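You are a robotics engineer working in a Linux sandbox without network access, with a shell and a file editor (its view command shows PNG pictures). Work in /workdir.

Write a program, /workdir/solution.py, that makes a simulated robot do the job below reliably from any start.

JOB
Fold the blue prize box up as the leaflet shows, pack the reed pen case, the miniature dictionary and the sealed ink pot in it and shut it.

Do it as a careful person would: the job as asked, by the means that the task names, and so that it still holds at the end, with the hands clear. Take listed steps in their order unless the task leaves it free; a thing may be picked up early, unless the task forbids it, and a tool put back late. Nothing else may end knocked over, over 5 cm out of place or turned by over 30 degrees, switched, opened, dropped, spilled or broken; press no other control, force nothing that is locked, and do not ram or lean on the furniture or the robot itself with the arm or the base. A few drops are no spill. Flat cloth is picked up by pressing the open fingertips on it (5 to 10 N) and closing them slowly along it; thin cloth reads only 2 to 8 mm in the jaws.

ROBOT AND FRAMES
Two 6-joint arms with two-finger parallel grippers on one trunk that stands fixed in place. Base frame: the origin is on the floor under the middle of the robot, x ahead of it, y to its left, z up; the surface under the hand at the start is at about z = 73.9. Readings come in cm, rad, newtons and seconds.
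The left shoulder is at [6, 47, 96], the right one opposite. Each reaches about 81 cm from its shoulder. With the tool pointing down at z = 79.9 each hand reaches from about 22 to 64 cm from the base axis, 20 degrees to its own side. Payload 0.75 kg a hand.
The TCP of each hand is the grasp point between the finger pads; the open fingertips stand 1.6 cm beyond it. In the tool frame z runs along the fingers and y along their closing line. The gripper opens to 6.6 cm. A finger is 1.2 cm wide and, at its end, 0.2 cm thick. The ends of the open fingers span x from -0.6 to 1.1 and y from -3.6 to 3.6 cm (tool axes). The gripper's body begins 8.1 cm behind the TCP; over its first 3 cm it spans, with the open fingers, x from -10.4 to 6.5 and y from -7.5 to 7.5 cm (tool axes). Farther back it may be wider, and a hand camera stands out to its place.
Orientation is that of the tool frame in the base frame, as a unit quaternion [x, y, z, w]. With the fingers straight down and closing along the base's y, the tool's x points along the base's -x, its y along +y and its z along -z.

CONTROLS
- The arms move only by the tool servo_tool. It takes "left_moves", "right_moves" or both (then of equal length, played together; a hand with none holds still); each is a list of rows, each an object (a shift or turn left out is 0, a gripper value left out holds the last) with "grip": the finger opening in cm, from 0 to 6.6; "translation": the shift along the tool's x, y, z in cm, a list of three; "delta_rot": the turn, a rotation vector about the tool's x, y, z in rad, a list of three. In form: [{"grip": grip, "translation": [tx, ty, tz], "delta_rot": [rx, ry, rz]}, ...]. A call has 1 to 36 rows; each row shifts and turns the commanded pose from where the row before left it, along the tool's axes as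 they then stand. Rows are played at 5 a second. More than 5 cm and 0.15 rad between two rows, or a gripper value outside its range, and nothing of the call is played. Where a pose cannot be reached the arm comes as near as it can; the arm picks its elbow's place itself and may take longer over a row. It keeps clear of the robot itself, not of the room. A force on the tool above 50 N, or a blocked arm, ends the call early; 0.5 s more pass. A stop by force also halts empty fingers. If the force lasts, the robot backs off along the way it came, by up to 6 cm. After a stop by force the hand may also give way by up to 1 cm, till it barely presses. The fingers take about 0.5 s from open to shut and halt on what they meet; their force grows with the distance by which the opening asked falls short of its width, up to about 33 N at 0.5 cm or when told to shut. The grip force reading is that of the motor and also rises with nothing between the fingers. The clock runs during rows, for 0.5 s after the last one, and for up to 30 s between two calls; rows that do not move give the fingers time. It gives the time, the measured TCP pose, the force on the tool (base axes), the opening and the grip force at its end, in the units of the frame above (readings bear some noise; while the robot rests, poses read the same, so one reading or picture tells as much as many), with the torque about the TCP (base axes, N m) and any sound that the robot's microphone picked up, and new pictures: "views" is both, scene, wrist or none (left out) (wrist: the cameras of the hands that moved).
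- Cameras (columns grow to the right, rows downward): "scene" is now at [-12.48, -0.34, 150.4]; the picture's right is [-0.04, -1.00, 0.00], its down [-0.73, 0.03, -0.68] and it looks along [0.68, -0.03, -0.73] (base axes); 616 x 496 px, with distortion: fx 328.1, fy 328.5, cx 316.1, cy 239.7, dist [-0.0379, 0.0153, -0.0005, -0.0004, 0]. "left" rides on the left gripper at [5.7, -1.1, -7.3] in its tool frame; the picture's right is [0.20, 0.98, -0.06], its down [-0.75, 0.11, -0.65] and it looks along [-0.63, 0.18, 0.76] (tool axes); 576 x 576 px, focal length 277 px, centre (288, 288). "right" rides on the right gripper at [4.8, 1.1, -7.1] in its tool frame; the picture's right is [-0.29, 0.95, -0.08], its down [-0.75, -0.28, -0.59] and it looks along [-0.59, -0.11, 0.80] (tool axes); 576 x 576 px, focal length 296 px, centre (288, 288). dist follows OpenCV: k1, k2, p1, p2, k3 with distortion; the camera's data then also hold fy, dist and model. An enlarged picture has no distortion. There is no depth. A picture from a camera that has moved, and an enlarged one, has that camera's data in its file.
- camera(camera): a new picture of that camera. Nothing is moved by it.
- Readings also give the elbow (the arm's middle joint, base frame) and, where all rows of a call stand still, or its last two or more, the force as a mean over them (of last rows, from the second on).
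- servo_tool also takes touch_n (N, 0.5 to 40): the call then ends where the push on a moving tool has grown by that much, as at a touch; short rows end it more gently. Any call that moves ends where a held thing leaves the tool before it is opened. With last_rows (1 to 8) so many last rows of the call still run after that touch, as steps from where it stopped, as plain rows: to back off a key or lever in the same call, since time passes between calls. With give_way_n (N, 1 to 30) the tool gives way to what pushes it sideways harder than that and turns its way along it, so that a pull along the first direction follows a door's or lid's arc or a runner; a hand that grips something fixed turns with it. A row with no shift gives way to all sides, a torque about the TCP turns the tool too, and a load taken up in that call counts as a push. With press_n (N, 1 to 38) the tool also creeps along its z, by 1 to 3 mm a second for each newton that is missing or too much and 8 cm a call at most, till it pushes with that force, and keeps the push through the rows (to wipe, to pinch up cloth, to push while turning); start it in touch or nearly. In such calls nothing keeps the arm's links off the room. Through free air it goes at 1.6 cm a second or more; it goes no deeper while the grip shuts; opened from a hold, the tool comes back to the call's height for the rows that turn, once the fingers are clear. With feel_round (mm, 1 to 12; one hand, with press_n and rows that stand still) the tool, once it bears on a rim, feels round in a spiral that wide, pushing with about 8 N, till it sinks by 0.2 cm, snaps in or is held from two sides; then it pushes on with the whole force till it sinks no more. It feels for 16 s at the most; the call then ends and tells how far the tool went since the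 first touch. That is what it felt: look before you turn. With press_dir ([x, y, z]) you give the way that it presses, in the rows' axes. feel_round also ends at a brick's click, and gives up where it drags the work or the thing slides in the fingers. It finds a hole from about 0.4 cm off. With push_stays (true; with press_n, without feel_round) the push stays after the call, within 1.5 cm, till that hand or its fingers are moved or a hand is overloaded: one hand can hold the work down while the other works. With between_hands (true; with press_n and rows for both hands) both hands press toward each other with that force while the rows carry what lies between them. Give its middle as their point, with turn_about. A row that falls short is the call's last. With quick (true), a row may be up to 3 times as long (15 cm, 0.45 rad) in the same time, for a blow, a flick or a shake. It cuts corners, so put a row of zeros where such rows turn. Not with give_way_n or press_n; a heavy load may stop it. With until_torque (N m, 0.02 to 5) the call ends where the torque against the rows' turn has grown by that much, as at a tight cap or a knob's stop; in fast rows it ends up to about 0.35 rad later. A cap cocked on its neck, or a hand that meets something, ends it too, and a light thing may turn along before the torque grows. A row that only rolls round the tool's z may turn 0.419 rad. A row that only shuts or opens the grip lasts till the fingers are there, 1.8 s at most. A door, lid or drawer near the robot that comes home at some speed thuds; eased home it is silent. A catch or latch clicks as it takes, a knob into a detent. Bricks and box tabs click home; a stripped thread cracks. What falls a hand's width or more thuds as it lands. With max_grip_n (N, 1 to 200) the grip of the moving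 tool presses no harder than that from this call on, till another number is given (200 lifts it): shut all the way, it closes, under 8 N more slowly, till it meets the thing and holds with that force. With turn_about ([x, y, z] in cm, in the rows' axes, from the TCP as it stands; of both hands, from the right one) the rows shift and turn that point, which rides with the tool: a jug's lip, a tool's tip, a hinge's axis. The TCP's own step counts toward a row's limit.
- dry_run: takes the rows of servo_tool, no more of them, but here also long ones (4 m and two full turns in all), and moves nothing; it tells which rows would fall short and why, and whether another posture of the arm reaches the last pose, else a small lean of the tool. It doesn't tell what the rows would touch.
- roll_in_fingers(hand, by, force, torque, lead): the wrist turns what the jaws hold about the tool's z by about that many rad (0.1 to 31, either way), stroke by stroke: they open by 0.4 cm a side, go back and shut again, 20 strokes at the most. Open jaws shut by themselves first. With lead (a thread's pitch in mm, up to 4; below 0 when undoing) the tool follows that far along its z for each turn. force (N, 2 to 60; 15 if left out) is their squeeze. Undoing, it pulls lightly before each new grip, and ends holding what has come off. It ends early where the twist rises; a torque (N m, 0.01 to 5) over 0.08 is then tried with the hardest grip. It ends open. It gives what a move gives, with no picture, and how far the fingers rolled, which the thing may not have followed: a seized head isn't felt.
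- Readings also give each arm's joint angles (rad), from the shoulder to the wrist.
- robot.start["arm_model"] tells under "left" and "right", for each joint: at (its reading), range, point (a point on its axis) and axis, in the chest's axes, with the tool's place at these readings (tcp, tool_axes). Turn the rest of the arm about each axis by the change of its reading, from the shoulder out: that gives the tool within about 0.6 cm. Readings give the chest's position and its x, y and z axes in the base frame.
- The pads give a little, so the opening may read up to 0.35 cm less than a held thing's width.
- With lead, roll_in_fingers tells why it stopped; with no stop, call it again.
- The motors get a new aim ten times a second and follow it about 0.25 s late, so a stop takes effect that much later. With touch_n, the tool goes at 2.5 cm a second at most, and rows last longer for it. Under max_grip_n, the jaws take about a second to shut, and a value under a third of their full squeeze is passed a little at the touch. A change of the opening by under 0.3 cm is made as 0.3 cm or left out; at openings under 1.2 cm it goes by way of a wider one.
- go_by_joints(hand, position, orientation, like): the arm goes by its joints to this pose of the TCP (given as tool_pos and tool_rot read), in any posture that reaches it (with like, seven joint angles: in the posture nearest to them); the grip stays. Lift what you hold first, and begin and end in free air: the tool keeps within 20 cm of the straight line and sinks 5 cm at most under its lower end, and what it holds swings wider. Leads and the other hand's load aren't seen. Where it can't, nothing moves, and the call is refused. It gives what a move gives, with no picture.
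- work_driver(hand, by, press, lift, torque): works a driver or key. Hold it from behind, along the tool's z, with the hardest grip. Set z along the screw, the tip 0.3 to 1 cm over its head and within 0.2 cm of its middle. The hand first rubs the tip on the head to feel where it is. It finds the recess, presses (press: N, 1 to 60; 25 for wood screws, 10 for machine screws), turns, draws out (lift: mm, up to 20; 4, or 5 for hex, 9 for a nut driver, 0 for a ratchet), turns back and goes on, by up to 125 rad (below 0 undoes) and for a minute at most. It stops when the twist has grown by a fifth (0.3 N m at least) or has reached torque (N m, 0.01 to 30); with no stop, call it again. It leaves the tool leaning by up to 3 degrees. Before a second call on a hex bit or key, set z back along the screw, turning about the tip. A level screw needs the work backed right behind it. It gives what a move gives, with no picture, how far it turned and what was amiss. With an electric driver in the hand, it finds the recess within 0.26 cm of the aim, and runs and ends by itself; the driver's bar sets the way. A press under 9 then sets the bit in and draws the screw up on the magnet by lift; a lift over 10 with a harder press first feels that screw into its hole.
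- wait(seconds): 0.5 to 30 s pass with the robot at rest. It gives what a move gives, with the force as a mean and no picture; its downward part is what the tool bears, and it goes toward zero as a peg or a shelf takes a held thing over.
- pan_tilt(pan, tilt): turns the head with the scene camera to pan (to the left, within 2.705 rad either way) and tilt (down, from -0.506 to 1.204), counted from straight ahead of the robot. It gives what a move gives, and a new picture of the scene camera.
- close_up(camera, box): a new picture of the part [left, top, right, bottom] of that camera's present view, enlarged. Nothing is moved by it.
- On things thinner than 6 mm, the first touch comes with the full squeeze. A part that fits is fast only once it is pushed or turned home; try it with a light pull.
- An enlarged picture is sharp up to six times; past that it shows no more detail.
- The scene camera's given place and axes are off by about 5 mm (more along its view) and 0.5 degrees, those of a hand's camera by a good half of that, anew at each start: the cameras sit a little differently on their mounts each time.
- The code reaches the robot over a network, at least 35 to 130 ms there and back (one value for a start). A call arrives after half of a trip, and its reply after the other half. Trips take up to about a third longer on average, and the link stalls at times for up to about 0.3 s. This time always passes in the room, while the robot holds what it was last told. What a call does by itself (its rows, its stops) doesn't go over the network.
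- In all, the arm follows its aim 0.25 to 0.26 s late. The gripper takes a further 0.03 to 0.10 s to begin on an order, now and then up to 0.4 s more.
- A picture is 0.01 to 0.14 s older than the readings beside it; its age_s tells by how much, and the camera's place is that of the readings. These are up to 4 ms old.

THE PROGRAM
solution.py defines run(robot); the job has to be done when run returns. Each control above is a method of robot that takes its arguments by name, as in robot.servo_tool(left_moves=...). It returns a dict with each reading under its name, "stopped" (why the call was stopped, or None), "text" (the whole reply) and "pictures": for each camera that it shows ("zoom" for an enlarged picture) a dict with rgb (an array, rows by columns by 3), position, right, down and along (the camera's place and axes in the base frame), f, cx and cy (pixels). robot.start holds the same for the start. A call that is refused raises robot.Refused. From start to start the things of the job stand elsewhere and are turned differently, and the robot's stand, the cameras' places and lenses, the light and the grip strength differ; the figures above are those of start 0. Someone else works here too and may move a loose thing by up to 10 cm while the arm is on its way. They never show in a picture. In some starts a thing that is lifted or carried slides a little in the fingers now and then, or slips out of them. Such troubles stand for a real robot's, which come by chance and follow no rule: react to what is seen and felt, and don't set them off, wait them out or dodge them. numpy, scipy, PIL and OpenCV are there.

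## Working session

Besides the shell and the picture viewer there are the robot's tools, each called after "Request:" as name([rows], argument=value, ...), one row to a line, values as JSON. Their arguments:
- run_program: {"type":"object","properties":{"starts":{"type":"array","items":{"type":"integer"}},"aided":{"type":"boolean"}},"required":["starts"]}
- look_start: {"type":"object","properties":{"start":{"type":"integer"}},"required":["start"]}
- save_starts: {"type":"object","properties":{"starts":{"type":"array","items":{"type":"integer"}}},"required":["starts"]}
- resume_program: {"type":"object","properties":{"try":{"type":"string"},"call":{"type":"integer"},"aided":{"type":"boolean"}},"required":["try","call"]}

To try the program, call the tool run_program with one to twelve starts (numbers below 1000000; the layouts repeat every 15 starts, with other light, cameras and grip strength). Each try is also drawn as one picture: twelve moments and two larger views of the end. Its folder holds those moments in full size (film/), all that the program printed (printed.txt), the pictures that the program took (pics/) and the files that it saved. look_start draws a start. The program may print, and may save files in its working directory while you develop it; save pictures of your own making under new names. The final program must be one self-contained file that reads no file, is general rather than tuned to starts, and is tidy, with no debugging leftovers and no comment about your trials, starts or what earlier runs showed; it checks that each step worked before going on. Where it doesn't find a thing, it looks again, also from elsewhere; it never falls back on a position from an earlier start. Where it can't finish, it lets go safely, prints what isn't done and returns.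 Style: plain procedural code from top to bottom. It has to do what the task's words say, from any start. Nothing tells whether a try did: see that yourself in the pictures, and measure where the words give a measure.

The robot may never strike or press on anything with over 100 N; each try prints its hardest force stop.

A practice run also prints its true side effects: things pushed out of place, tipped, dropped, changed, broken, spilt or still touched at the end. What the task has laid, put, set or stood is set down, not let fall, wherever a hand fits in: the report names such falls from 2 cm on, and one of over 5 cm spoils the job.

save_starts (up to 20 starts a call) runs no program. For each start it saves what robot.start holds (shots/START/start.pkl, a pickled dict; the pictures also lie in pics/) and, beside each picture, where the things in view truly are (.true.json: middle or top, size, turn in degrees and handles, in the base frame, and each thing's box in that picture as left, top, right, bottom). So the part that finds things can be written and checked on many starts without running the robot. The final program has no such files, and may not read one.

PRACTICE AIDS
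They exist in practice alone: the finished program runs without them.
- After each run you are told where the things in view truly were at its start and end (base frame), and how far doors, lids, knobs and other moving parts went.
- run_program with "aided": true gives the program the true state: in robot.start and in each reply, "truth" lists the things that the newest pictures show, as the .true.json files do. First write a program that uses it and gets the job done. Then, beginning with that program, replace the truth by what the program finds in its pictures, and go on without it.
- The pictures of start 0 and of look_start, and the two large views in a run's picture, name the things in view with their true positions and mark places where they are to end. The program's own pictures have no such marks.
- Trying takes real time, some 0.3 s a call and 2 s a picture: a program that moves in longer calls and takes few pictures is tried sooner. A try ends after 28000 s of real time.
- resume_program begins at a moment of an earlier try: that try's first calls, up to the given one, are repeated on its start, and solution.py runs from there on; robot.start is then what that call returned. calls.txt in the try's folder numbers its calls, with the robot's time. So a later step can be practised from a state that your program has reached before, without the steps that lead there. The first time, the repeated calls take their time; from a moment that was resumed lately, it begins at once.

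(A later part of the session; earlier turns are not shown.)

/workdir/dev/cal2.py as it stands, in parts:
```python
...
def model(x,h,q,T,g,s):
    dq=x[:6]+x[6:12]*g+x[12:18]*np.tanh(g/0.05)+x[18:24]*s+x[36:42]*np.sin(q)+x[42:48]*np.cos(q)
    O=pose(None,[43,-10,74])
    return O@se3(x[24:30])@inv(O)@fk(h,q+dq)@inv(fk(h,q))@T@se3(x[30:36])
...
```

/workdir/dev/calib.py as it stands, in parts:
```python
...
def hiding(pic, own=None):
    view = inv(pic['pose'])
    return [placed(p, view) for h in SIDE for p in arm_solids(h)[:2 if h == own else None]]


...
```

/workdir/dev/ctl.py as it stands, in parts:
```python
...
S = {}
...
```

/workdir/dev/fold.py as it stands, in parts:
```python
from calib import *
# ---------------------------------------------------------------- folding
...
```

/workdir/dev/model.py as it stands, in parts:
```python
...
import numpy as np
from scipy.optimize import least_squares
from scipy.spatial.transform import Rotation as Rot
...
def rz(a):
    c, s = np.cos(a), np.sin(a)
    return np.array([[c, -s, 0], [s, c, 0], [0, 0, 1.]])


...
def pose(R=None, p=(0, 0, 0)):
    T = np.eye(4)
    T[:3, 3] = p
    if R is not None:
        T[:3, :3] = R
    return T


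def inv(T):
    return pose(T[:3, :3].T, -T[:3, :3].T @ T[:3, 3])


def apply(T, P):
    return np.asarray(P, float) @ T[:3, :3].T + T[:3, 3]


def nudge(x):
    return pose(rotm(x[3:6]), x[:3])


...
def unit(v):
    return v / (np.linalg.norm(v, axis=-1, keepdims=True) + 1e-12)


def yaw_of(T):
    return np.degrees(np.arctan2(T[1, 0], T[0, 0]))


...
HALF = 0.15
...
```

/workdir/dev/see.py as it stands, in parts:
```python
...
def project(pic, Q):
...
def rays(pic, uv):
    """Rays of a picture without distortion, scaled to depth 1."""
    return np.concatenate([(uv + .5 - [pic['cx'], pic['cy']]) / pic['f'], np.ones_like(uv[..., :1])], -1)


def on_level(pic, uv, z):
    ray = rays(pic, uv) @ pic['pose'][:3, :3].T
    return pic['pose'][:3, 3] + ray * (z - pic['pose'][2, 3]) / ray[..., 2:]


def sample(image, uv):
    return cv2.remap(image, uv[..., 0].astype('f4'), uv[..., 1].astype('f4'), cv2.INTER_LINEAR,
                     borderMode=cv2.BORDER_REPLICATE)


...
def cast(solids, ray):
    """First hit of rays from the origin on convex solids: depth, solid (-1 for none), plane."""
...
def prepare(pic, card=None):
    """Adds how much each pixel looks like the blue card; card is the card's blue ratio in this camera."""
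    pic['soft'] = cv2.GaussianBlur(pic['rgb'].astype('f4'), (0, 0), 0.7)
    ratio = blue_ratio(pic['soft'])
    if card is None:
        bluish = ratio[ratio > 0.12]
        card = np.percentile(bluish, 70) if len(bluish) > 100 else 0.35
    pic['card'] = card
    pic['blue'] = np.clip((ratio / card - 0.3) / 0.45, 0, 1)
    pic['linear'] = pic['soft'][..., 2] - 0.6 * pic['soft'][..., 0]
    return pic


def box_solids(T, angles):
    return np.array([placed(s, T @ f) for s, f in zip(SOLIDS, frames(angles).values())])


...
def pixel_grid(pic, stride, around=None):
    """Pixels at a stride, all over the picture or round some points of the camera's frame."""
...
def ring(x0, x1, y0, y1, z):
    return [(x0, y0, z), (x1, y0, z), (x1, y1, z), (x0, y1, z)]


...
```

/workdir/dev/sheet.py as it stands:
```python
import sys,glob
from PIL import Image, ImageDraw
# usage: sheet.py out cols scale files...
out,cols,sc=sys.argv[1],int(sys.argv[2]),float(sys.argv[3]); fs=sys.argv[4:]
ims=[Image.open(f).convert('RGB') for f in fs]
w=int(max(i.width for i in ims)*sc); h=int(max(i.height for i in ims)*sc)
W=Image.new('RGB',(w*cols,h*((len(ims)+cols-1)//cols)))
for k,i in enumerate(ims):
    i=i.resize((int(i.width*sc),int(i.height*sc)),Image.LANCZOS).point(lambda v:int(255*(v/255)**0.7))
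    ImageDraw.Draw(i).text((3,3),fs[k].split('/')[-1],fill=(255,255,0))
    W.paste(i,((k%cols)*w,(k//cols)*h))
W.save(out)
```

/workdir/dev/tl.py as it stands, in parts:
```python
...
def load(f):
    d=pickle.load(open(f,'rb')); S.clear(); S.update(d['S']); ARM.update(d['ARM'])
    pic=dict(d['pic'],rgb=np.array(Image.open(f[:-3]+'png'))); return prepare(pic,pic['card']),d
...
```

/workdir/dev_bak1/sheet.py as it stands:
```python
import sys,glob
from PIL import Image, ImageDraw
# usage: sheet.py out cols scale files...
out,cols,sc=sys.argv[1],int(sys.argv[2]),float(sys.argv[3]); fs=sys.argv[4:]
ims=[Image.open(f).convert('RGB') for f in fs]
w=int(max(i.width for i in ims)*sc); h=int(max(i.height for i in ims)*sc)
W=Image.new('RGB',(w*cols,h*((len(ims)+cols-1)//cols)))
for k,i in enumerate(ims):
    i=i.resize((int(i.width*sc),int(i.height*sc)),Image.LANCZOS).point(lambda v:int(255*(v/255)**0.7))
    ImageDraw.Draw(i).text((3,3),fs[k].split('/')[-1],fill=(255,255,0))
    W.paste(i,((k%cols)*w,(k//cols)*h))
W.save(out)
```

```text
truly, parts that move: blue prize box inner wall turns from 90 (shut) to 0 (open) degrees: 0 at the start, 0 to 0 on the way, 0 at the end; blue prize box wall top turns from 90 (shut) to 0 (open) degrees: -0 at the start, -0 to -0 on the way, -0 at the end; blue prize box front wall turns from 90 (shut) to 0 (open) degrees: -0 at the start, -0 to -0 on the way, -0 at the end; blue prize box left lid wing turns from 90 (shut) to 0 (open) degrees: 0 at the start, 0 to 0 on the way, 0 at the end; blue prize box left front ear turns from 90 (shut) to 0 (open) degrees: -0 at the start, -0 to -0 on the way, -0 at the end; blue prize box right front ear turns from 90 (shut) to 0 (open) degrees: -0 at the start, -0 to -0 on the way, -0 at the end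; blue prize box lid turns from 90 (shut) to 0 (open) degrees: -0 at the start, -0 to -0 on the way, -0 at the end; blue prize box left back ear turns from 90 (shut) to 0 (open) degrees: 0 at the start, 0 to 0 on the way, 0 at the end
calibration misfit 0.4445396249002498
cal #32 t45  [37.5, -15.6, 75.0] -1.0 
[-0.1  -0.02 -0.18  0.    0.    0.01]
CKPT cal 32 t 45.4
   CHECK 38 {'left far': -0.6}

start 14: the program ran to its end; ended at 67 s after 51 calls; force stops 0; side effects: none; picture: runs/045_start14/film.png
truly, at the start (base frame, cm): blue prize box middle [45.2, 6.4, 73.2], turned 16.0 degrees; reed pen case middle [38.4, 48.3, 74.2], turned -32.0 degrees; blue prize box inside top [45.2, 6.5, 73.4], turned 16.0 degrees; miniature dictionary middle [61.3, -4.9, 74.4], turned -68.0 degrees; sealed ink pot middle [40.0, -21.0, 74.9], turned -70.0 degrees; blue prize box left front ear middle [37.3, -5.3, 73.2], turned to -0.0 degrees (shut 90.0, open 0.0); blue prize box left side middle [34.8, 3.4, 73.2], turned to 0.0 degrees (shut 90.0, open 0.0); blue prize box left lid wing middle [31.0, 20.4, 73.2], turned to 0.0 degrees (shut 90.0, open 0.0); blue prize box left back ear middle [32.4, 11.8, 73.2], turned to 0.0 degrees (shut 90.0, open 0.0); blue prize box lid middle [40.5, 22.8, 73.2], turned to -0.0 degrees (shut 90.0, open 0.0); blue prize box back wall middle [42.8, 14.9, 73.2], turned to -0.0 degrees (shut 90.0, open 0.0); blue prize box lid flap middle [38.4, 30.4, 73.2], turned to 0.0 degrees (shut 90.0, open 0.0); blue prize box front wall middle [47.6, -2.1, 73.2], turned to -0.0 degrees (shut 90.0, open 0.0); blue prize box wall top middle [48.3, -4.5, 73.2], turned to -0.0 degrees (shut 90.0, open 0.0); blue prize box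 inner wall middle [49.0, -6.9, 73.2], turned to 0.0 degrees (shut 90.0, open 0.0); blue prize box right lid wing middle [49.9, 25.8, 73.2], turned to 0.0 degrees (shut 90.0, open 0.0)
truly, at the end (base frame, cm): blue prize box middle [45.2, 6.4, 73.2], turned 16.0 degrees; reed pen case middle [38.4, 48.3, 74.2], turned -32.0 degrees; blue prize box inside top [45.2, 6.5, 73.4], turned 16.0 degrees; miniature dictionary middle [61.3, -4.9, 74.4], turned -68.0 degrees; sealed ink pot middle [40.0, -21.0, 74.9], turned -70.0 degrees; blue prize box left front ear middle [37.3, -5.3, 73.2], turned to -0.0 degrees (shut 90.0, open 0.0); blue prize box inner wall middle [49.0, -6.9, 73.2], turned to 0.0 degrees (shut 90.0, open 0.0); blue prize box lid flap middle [38.4, 30.4, 73.2], turned to 0.0 degrees (shut 90.0, open 0.0); blue prize box wall top middle [48.3, -4.5, 73.2], turned to -0.0 degrees (shut 90.0, open 0.0); blue prize box front wall middle [47.6, -2.1, 73.2], turned to -0.0 degrees (shut 90.0, open 0.0); blue prize box right lid wing middle [49.9, 25.8, 73.2], turned to 0.0 degrees (shut 90.0, open 0.0); blue prize box left side middle [34.8, 3.4, 73.2], turned to 0.0 degrees (shut 90.0, open 0.0); blue prize box lid middle [40.5, 22.8, 73.2], turned to -0.0 degrees (shut 90.0, open 0.0); leaflet middle [66.0, 35.9, 86.4], turned -85.0 degrees; blue prize box right front ear middle [58.1, 0.6, 73.2], turned to -0.0 degrees (shut 90.0, open 0.0); blue prize box left lid wing middle [31.0, 20.4, 73.2], turned to 0.0 degrees (shut 90.0, open 0.0)
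truly, parts that move: blue prize box left front ear turns from 90 (shut) to 0 (open) degrees: -0 at the start, -0 to -0 on the way, -0 at the end; blue prize box left side turns from 90 (shut) to 0 (open) degrees: 0 at the start, 0 to 0 on the way, 0 at the end; blue prize box left lid wing turns from 90 (shut) to 0 (open) degrees: 0 at the start, 0 to 0 on the way, 0 at the end; blue prize box left back ear turns from 90 (shut) to 0 (open) degrees: 0 at the start, 0 to 0 on the way, 0 at the end; blue prize box lid turns from 90 (shut) to 0 (open) degrees: -0 at the start, -0 to -0 on the way, -0 at the end; blue prize box back wall turns from 90 (shut) to 0 (open) degrees: -0 at the start, -0 to -0 on the way, -0 at the end; blue prize box lid flap turns from 90 (shut) to 0 (open) degrees: 0 at the start, 0 to 0 on the way, 0 at the end; blue prize box front wall turns from 90 (shut) to 0 (open) degrees: -0 at the start, -0 to -0 on the way, -0 at the end
calibration misfit 0.5660187746456542
cal #32 t44  [45.2, 6.4, 73.2] 16.0 
[ 0.44  0.15 -0.03  0.    0.    0.  ]
CKPT cal 32 t 44.1
   CHECK 42 {'right far': -3.9}
```

```bash
cd /workdir
python3 - <<'EOF'
from PIL import Image
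import glob
ss=[1,3,7,8,9,14]
W=Image.new('RGB',(6*300,3*200+3*230))
for i,s in enumerate(ss):
    for j,n in enumerate(('case','dictionary','pot')):
        im=Image.open(glob.glob('runs/045_start%d/s_*_z%s.png'%(s,n))[0]); r=(270,190,130)[j]
        W.paste(im.crop((308-r,250-r*2//3,308+r,250+r*2//3)).resize((300,200),Image.LANCZOS),(i*300,j*200))
        im=Image.open(glob.glob('runs/045_start%d/s_*_h%s.png'%(s,n))[0])
        W.paste(im.crop((0,0,576,442)).resize((300,230),Image.LANCZOS),(i*300,600+j*230))
W.save('view/a.png')
EOF
```

```text
(no output)
```

View /workdir/view/a.png

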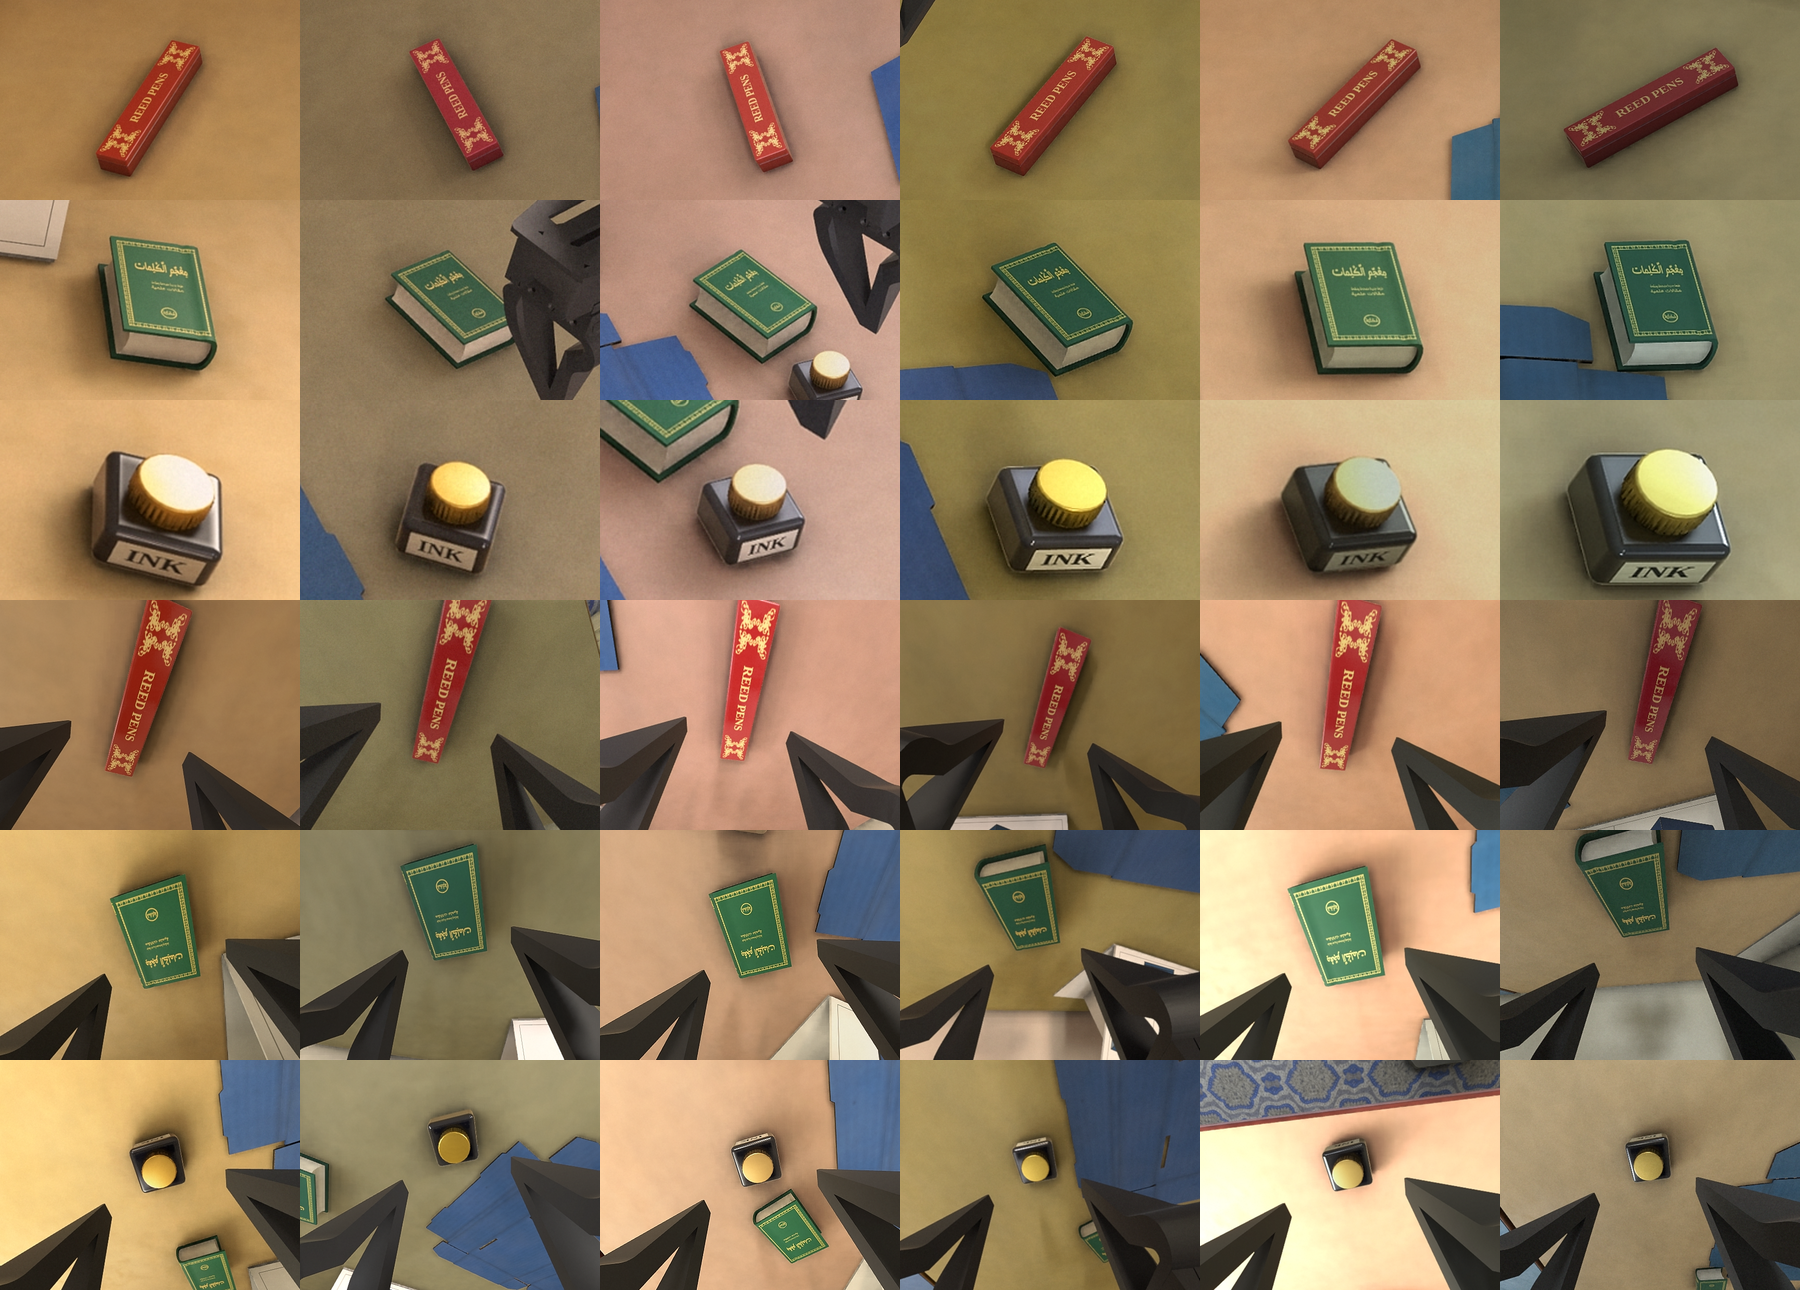

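```bash
cd /workdir && cat > dev/things.py <<'EOF'
from calib import *
# ---------------------------------------------------------------- finding the things
# A thing is a block: its pose has x along its length and the origin in the middle of its underside.

PEN, BOOK, POT = 'reed pen case', 'miniature dictionary', 'sealed ink pot'
SIZES = {PEN: (13.8, 2.8, 2.2), BOOK: (7.9, 5.1, 2.6), POT: (3.8, 3.8, 2.1)}
BLOCK = np.array(ring(-0.5, 0.5, -0.5, 0.5, 0) + ring(-0.5, 0.5, -0.5, 0.5, 1))


def covered(pic, own, height):
    """The pixels behind the arms, or behind card that stands higher than this."""
    uv, view = pixel_grid(pic, 4), inv(pic['pose'])
    ray = rays(pic, uv).reshape(-1, 3)
    depth, panel, _ = cast(box_solids(view @ S['box'], S['angles']), ray)
    high = (panel >= 0) & (apply(pic['pose'], ray * depth[:, None])[:, 2] > height)
    mask = (high | (cast(np.array(hiding(pic, own)), ray)[1] >= 0)).reshape(uv.shape[:2])
    return cv2.resize(cv2.dilate(mask.astype('u1'), np.ones((3, 3))), pic['rgb'].shape[1::-1]) > 0


def colour_masks(pic, hidden):
    """Where the picture has each thing's colour, and the table's."""
    log = np.log(pic['soft'] + 8)
    tones = np.stack([log[..., 0], log[..., 0] - log[..., 1], log[..., 2] - log[..., 1]], -1)
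    x, y, _ = on_level(pic, pixel_grid(pic, 1), S['box'][2, 3]).transpose(2, 0, 1)
    bare = ~hidden & (pic['blue'] < 0.3) & (abs(x - 46) < 17) & (abs(y) < 55)
    light, red, blue = (tones - np.median(tones[bare if bare.any() else ~bare], 0)).transpose(2, 0, 1)
    masks = {PEN: red > 0.35, BOOK: (red < -0.35) & (tones[..., 1] < -0.27) & (tones[..., 2] < -0.05)}
    dark = (light < -0.85) | (light < -0.3) & (blue - red > 0.4)
    masks[POT] = dark & (pic['blue'] < 0.6) & ~masks[PEN] & ~masks[BOOK]
    masks['table'] = (abs(red) < 0.12) & (abs(blue) < 0.16) & (abs(light) < 0.7)
    return {name: mask & ~hidden for name, mask in masks.items()}


def outside(points, polygon):
    """How far each point lies outside the convex hull of a polygon."""
    a = polygon[cv2.convexHull(polygon.astype('f4'), returnPoints=False)[:, 0]]
    e = unit(np.roll(a, -1, 0) - a)
    return ((points[:, None] - a) * np.c_[e[:, 1], -e[:, 0]]).sum(2).max(1)


def blobs(pic, mask, hidden, z, area):
    """For each patch of about this area: its hull, and the hull's points where the thing truly ends."""
    scale = pic['f'] / (pic['pose'][2, 3] - z) * abs(pic['pose'][2, 2])
    thin, wide = (np.ones((max(2, int(scale * cm)),) * 2) for cm in (0.12, 0.3))
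    mask = cv2.morphologyEx(mask.astype('u1'), cv2.MORPH_OPEN, thin)
    count, labels, stats, _ = cv2.connectedComponentsWithStats(cv2.dilate(mask, wide))
    cut = cv2.dilate(hidden.astype('u1'), np.ones((7, 7)), borderValue=1)
    for i in 1 + np.flatnonzero(stats[1:, 4] > 0.04 * area * scale ** 2):
        patch = cv2.convexHull(cv2.findNonZero(mask * (labels == i)))[:, 0]
        flat = on_level(pic, patch.astype(float), z)[:, :2]
        if 0.2 < cv2.contourArea(flat.astype('f4')) / area < 2.8:
            rim = cv2.findNonZero(cv2.polylines(0 * mask, [patch], True, 1) * (labels == i) * (1 - cut))
            if rim is not None and len(rim) > 20:
                yield flat, patch, rim[np.linspace(0, len(rim) - 1, 80).astype(int), 0]


def fit_block(pic, patch, rim, T, size, loose):
    """Fits a block's pose and size (loose: their nine spreads) to a patch's outline."""
    view = inv(pic['pose'])
    unit_px = 0.12 * pic['f'] / (view @ T)[2, 3]

    def unpack(x):
        return T @ nudge(x * loose), size + (x * loose)[6:]

    def misfit(x):
        N, extent = unpack(x)
        far = outside(np.r_[rim, patch], project(pic, apply(view @ N, BLOCK * extent))) / unit_px
        return np.r_[far[:len(rim)], np.maximum(far[len(rim):], 0), 2 * x]

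    result = least_squares(misfit, np.zeros(9), loss='soft_l1', f_scale=2, max_nfev=20, ftol=1e-3)
    return result.cost, *unpack(result.x)


def spot_thing(pic, name, own=None):
    """The thing as it lies in this picture, or None."""
    known = S['things'].get(name)
    size, z = np.array(known['size'] if known else SIZES[name]), S['box'][2, 3] - HALF
    hidden = covered(pic, own, z + size[2])
    masks, found = colour_masks(pic, hidden), []
    ground = (masks['table'] | hidden | (pic['blue'] > 0.5)).astype('f4')
    for flat, patch, rim in blobs(pic, masks[name], hidden, z + size[2] * 0.6, size[0] * size[1]):
        middle, sides, turn = cv2.minAreaRect(flat.astype('f4'))
        beyond = rim + unit(rim - patch.mean(0)) * np.ptp(patch, axis=0).min() * 0.3
        if not (24 < middle[0] < 76 and abs(middle[1]) < 60) or sample(ground, beyond[None]).mean() < 0.55:
            continue
        boxed = (abs(apply(inv(S['box']), [*middle, z])[:2]) < [8.6, 6.6]).all()
        for extra in (0, 30, 60) if name == POT else (0, 90):
            T = pose(rz(np.radians(turn + extra)), [*middle, z + 2 * HALF * boxed])
            found.append(fit_block(pic, patch, rim, T, size, np.r_[4, 4, 0.1, 0, 0, 1, size * 0.06]))
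    cost, T, size = min(found, key=lambda f: f[0], default=(np.inf, None, None))
    return dict(pose=T, size=size, cost=cost, others=sorted(round(f[0]) for f in found)) if cost < 150 else None


EOF
sed -i 's/^from calib import \*/from things import */' dev/fold.py dev/dbg.py
python3 - <<'EOF'
s=open('/workdir/dev/see.py').read()
s=s.replace("pic['blue'] = np.clip((ratio / card - 0.3) / 0.45, 0, 1)","pic['blue'] = np.clip((ratio / card - 0.3) / 0.45, 0, 1) * (pic['soft'][..., 2] > 0.9 * pic['soft'][..., 1])")
open('/workdir/dev/see.py','w').write(s)
EOF
cat > dev/ti.py <<'EOF'
import sys; sys.path.insert(0,'/workdir/dev')
from tl import *
def one(f):
    cv2.setNumThreads(1); pic,d=load(f); S['things']={}; tag=f.split('_')[-1][:-4]; out=[]
    im=pic['rgb'].copy()
    for n in SIZES:
        t=d['truth'][n]; p=apply(S['toff'],t['centre'])
        if not(tag[1:]==n.split()[-1] or tag=='half' and (n==PEN)==(f[-12:-9]=='033')): continue
        own=None if tag=='half' or tag[0]=='z' else 'left' if n==PEN else 'right'
        r=spot_thing(pic,n,own); hid=covered(pic,own,80); m=colour_masks(pic,hid)[n]; im[m]=im[m]//2+[100,0,100]; im[hid]//=2
        if r is None: out.append('%s NONE'%tag[:2]); continue
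        per=90 if n==POT else 180; dy=(yaw_of(r['pose'])-t['yaw']-yaw_of(S['toff'])-90*(n==BOOK)+per/2)%per-per/2
        e=r['pose'][:2,3]-p[:2]; ds=r['size'][:2]-sorted(t['size'][:2])[::-1]
        out.append((tag if tag!='half' else 'w'+n.split()[-1],f.split('/')[1][9:],[*e,dy,*ds,r['cost']],r['others']))
        cv2.polylines(im,[cv2.convexHull(project(pic,apply(inv(pic['pose'])@r['pose'],BLOCK*r['size'])).astype('f4')).astype('i4')],True,(255,255,0),1)
    Image.fromarray(im).save('/tmp/ti_%s_%s.png'%(f.split('/')[1][9:],tag+f[-10]*(tag=='half')))
    return [o if not isinstance(o,str) else (f,o) for o in out]
if __name__=='__main__':
    fs=[f for f in sorted(glob.glob('runs/045*/s_*.pkl')) if 'cal' not in f]; t=time.time()
    with Pool(2) as p: R=sum(p.map(one,fs),[])
    print([r for r in R if len(r)==2],time.time()-t); R=[r for r in R if len(r)>2]
    for k in sorted({r[0] for r in R}):
        A=np.array([r[2] for r in R if r[0]==k]); print('%-12s'%k,'med',np.median(A,0),'max',abs(A).max(0),[(r[1],r[3][:5]) for r in R if r[0]==k and (np.hypot(*r[2][:2])>.7 or abs(r[2][2])>5 or r[2][5]>70)])
EOF
OMP_NUM_THREADS=1 python3 dev/ti.py
```

```text
[('runs/045_start1/s_034_half.pkl', 'ha NONE'), ('runs/045_start10/s_034_half.pkl', 'ha NONE'), ('runs/045_start10/s_034_half.pkl', 'ha NONE'), ('runs/045_start12/s_034_half.pkl', 'ha NONE'), ('runs/045_start2/s_034_half.pkl', 'ha NONE'), ('runs/045_start3/s_034_half.pkl', 'ha NONE'), ('runs/045_start3/s_034_half.pkl', 'ha NONE'), ('runs/045_start4/s_034_half.pkl', 'ha NONE'), ('runs/045_start5/s_034_half.pkl', 'ha NONE'), ('runs/045_start7/s_034_half.pkl', 'ha NONE'), ('runs/045_start9/s_045_hpot.pkl', 'hp NONE')] 17.1331524848938
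hcase        med [-0.17  0.13  0.33 -0.02 -0.03  1.92] max [0.45 0.36 0.76 0.19 0.08 3.28] []
hdictionary  med [ 0.03 -0.07  0.09 -0.02  0.01  3.14] max [ 0.41  0.23  0.68  0.55  0.22 14.4 ] []
hpot         med [ 0.03  0.04 -0.15 -0.42 -0.23 23.08] max [13.2   9.94 29.54  1.36  0.49 39.64] [('1', [40, 40, 40, 44, 45]), ('13', [2, 3, 3, 15, 16])]
wcase        med [-0.08 -0.09  0.14 -0.28 -0.18  8.82] max [ 0.34  0.16  0.61  0.56  0.3  14.98] []
wdictionary  med [ 2.01 -1.15  0.15 -0.41 -0.69 77.05] max [  2.36   2.2   89.39   2.2    1.75 121.52] [('12', [107, 540]), ('13', [20, 65, 171, 181]), ('14', [77, 413]), ('8', [122, 431]), ('9', [72, 446])]
wpot         med [-0.13  0.09 -0.09 -0.41 -0.45 48.71] max [10.38  4.33 22.01  0.88  2.43 64.43] [('5', [31, 31, 32, 107, 113]), ('7', [56, 56, 57, 145, 146])]
zcase        med [ 0.    0.02  0.19 -0.16 -0.12  4.55] max [ 0.29  0.21  0.67  0.23  0.22 11.9 ] []
zdictionary  med [ 0.16 -0.16  0.46 -0.04 -0.07 12.01] max [ 2.42  1.44  2.51  0.97  0.75 57.8 ] [('1', [5, 377, 381, 397]), ('2', [58, 77, 77, 390, 434]), ('3', [53, 76, 221, 555])]
zpot         med [-0.16  0.14  0.79 -0.32 -0.23 26.85] max [ 0.4   0.32  3.2   0.5   0.46 64.84] []
```

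```bash
cd /workdir && python3 dev/sheet.py view/a.png 4 0.7 /tmp/ti_{1_half4,8_half4,5_half4,2_zdictionary,9_hpot,1_hpot,13_hpot,7_zpot}.png
```

```text
(no output)
```

View /workdir/view/a.png

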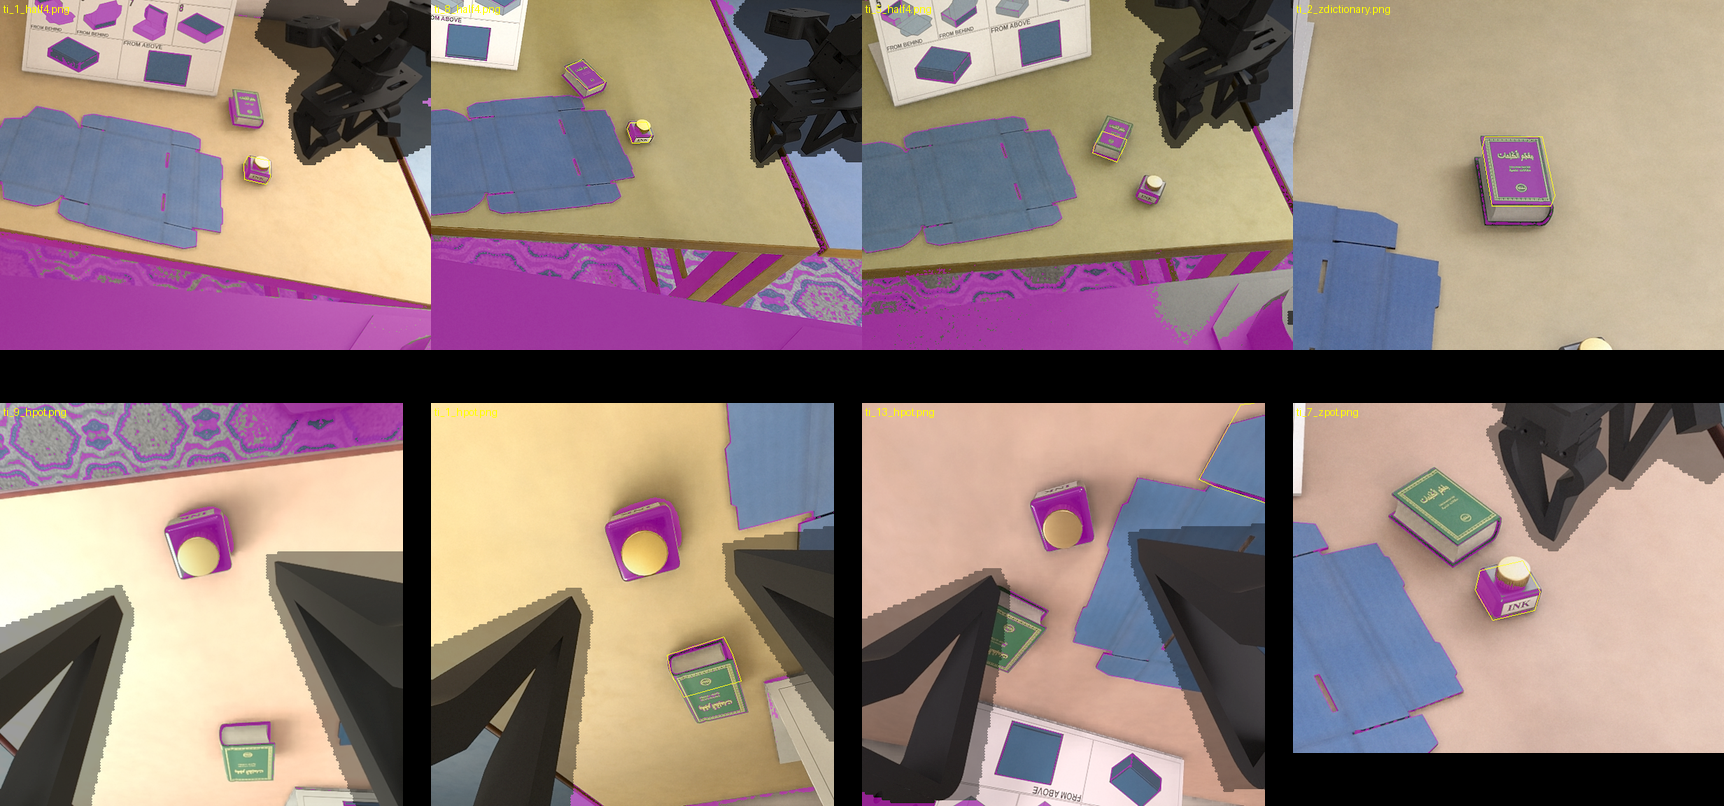

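```bash
cd /workdir && python3 - <<'EOF'
s=open('dev/things.py').read()
a=s.index('def colour_masks'); b=s.index('def outside')
s=s[:a]+'''def colour_masks(pic, hidden, table=None):
    """Where the picture has each thing's colour, judged against the table's tones."""
    log = np.log(pic['soft'] + 8)
    tones = np.stack([log[..., 0], log[..., 0] - log[..., 1], log[..., 2] - log[..., 1]], -1)
    if table is None:
        x, y, _ = on_level(pic, pixel_grid(pic, 1), S['box'][2, 3]).transpose(2, 0, 1)
        bare = ~hidden & (pic['blue'] < 0.3) & (abs(x - 46) < 17) & (abs(y) < 55)
        table = np.median(tones[bare if bare.any() else ~bare], 0)
    pic['table'] = table
    light, red, blue = (tones - table).transpose(2, 0, 1)
    masks = {PEN: red > 0.35, BOOK: (red < -0.3) & (tones[..., 1] < -0.22) & (tones[..., 2] < -0.05)}
    other = ~masks[PEN] & ~masks[BOOK] & (pic['blue'] < 0.6)
    masks[POT] = other & ((light < -0.85) | (light < -0.3) & (blue - red > 0.4))
    masks['table'] = other & (light > -0.85) & (blue - red < 0.2)
    return {name: mask & ~hidden for name, mask in masks.items()}


'''+s[b:]
a=s.index('def blobs'); b=s.index('def fit_block')
s=s[:a]+'''def patches(pic, mask, hidden, distance):
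    """For each solid patch: its area in square cm, its hull, and points of the hull that nothing cuts off."""
    scale = pic['f'] / distance
    thin, wide = (np.ones((max(2, int(scale * cm)),) * 2) for cm in (0.09, 0.4))
    mask = cv2.erode(cv2.dilate(cv2.morphologyEx(mask.astype('u1'), cv2.MORPH_OPEN, thin), wide), wide, anchor=((len(wide) - 1) // 2,) * 2)
    _, labels, stats, _ = cv2.connectedComponentsWithStats(cv2.dilate(mask, wide))
    cut = cv2.dilate(hidden.astype('u1'), np.ones((7, 7)), borderValue=1)
    for i in 1 + np.flatnonzero(stats[1:, 4] > 2 * scale ** 2):
        pixels = cv2.findNonZero(mask * (labels == i))
        patch = cv2.convexHull(pixels)[:, 0]
        rim = cv2.findNonZero(cv2.polylines(0 * mask, [patch], True, 1) * (labels == i) * (1 - cut))
        if rim is not None and len(rim) > 20 and len(pixels) > 0.25 * cv2.contourArea(patch):
            yield cv2.contourArea(patch) / scale ** 2, patch, rim[np.linspace(0, len(rim) - 1, 80).astype(int), 0]


'''+s[b:]
s=s[:s.index('def spot_thing')]+'''def sightings(pic, name, own=None):
    """What looks like the thing lying on the table or in the box, the best first."""
    size, z = np.array(SIZES[name]), S['box'][2, 3] - HALF
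    hidden = covered(pic, own, z + size[2])
    masks, found = colour_masks(pic, hidden), []
    ground = (masks['table'] | hidden | (pic['blue'] > 0.5)).astype('f4')
    for _, patch, rim in patches(pic, masks[name], hidden, 1.2 * (pic['pose'][2, 3] - z)):
        flat = on_level(pic, patch.astype(float), z + 0.6 * size[2])[:, :2].astype('f4')
        middle, _, turn = cv2.minAreaRect(flat)
        boxed = (abs(apply(inv(S['box']), [*middle, z])[:2]) < [8.6, 6.6]).all()
        alone = sample(ground, rim[None] + unit(rim - patch.mean(0)) * np.ptp(patch, axis=0).min() * 0.3).mean()
        if 24 < middle[0] < 76 and abs(middle[1]) < 60 and 0.3 < cv2.contourArea(flat) / size[0] / size[1] < 3 and (boxed or alone > 0.65):
            cost, T, extent = min((fit_block(pic, patch, rim, pose(rz(np.radians(turn + extra)), [*middle, z + 2 * HALF * boxed]),
                                             size, np.r_[4, 4, 0.1, 0, 0, 1, size * 0.06]) for extra in (0, 45, 90)), key=lambda fit: fit[0])
            found.append(dict(pose=T, size=extent, cost=cost + 100 * (1 - alone) * (not boxed)))
    return sorted(found, key=lambda thing: thing['cost'])


'''
s=s.replace("POT: (3.8, 3.8, 2.1)","POT: (3.55, 3.55, 2.0)")
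s=s.replace("mask = cv2.erode(cv2.dilate(cv2.morphologyEx(mask.astype('u1'), cv2.MORPH_OPEN, thin), wide), wide, anchor=((len(wide) - 1) // 2,) * 2)","mask = binary_opening(mask, thin).astype('u1')")
s=s.replace("its area in square cm, its hull,","its hull,").replace("yield cv2.contourArea(patch) / scale ** 2, patch","yield patch").replace("for _, patch, rim in","for patch, rim in")
open('dev/things.py','w').write(s)
s=open('dev/model.py').read().replace("from scipy.optimize","from scipy.ndimage import binary_opening\nfrom scipy.optimize"); open('dev/model.py','w').write(s)
s=open('dev/ti.py').read().replace("r=spot_thing(pic,n,own);","rr=sightings(pic,n,own); r=dict(rr[0],others=[round(x['cost']) for x in rr]) if rr else None;").replace("or r[2][5]>70)","or len(r[3])>1)").replace("(f,o)","(f[14:],o)")
open('dev/ti.py','w').write(s)
EOF
OMP_NUM_THREADS=1 python3 dev/ti.py
```

```text
[('12/s_034_half.pkl', 'ha NONE')] 17.251487493515015
hcase        med [-0.24  0.08  0.2  -0.02 -0.04  2.01] max [0.52 0.33 0.59 0.23 0.08 5.58] []
hdictionary  med [-0.01 -0.11  0.15 -0.03  0.02  3.37] max [ 0.5   0.27  0.66  0.66  0.3  21.38] []
hpot         med [ 0.05  0.07 -0.33 -0.23 -0.36 20.54] max [ 0.22  0.26  3.06  0.66  0.56 34.6 ] [('10', [6, 350]), ('12', [20, 54, 201]), ('13', [9, 59]), ('14', [12, 92]), ('2', [26, 60]), ('5', [15, 46])]
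wcase        med [ 0.03  0.06  0.13 -0.3  -0.17  8.79] max [ 0.39  0.26  0.99  0.47  0.28 14.22] []
wdictionary  med [ 1.82 -0.97  0.68 -0.4  -1.04 93.26] max [  2.65   2.29   4.42   1.87   1.76 352.15] [('1', [275]), ('10', [100]), ('12', [78]), ('13', [77]), ('14', [87]), ('2', [89]), ('3', [141]), ('4', [97]), ('5', [352]), ('7', [127]), ('8', [89]), ('9', [86])]
wpot         med [-0.17  0.36 -0.89 -0.45 -0.56 65.97] max [ 26.44  21.13  17.89   2.06   0.98 122.39] [('1', [72, 97, 490]), ('10', [93]), ('14', [27, 182, 276]), ('2', [51, 101]), ('3', [122]), ('4', [61, 373]), ('5', [36, 128]), ('7', [100]), ('8', [84, 95, 153, 169, 189]), ('9', [66, 622])]
zcase        med [-0.    0.07  0.23 -0.15 -0.12  3.61] max [ 0.36  0.26  0.69  0.23  0.21 11.35] []
zdictionary  med [ 0.2  -0.06  0.3   0.03 -0.06 14.5 ] max [ 2.21  1.23  1.15  0.27  0.55 66.12] [('3', [66])]
zpot         med [-0.13  0.18  1.15 -0.3  -0.34 33.02] max [ 0.33  0.36  3.07  0.46  0.42 45.09] [('12', [35, 790]), ('13', [13, 225])]
```

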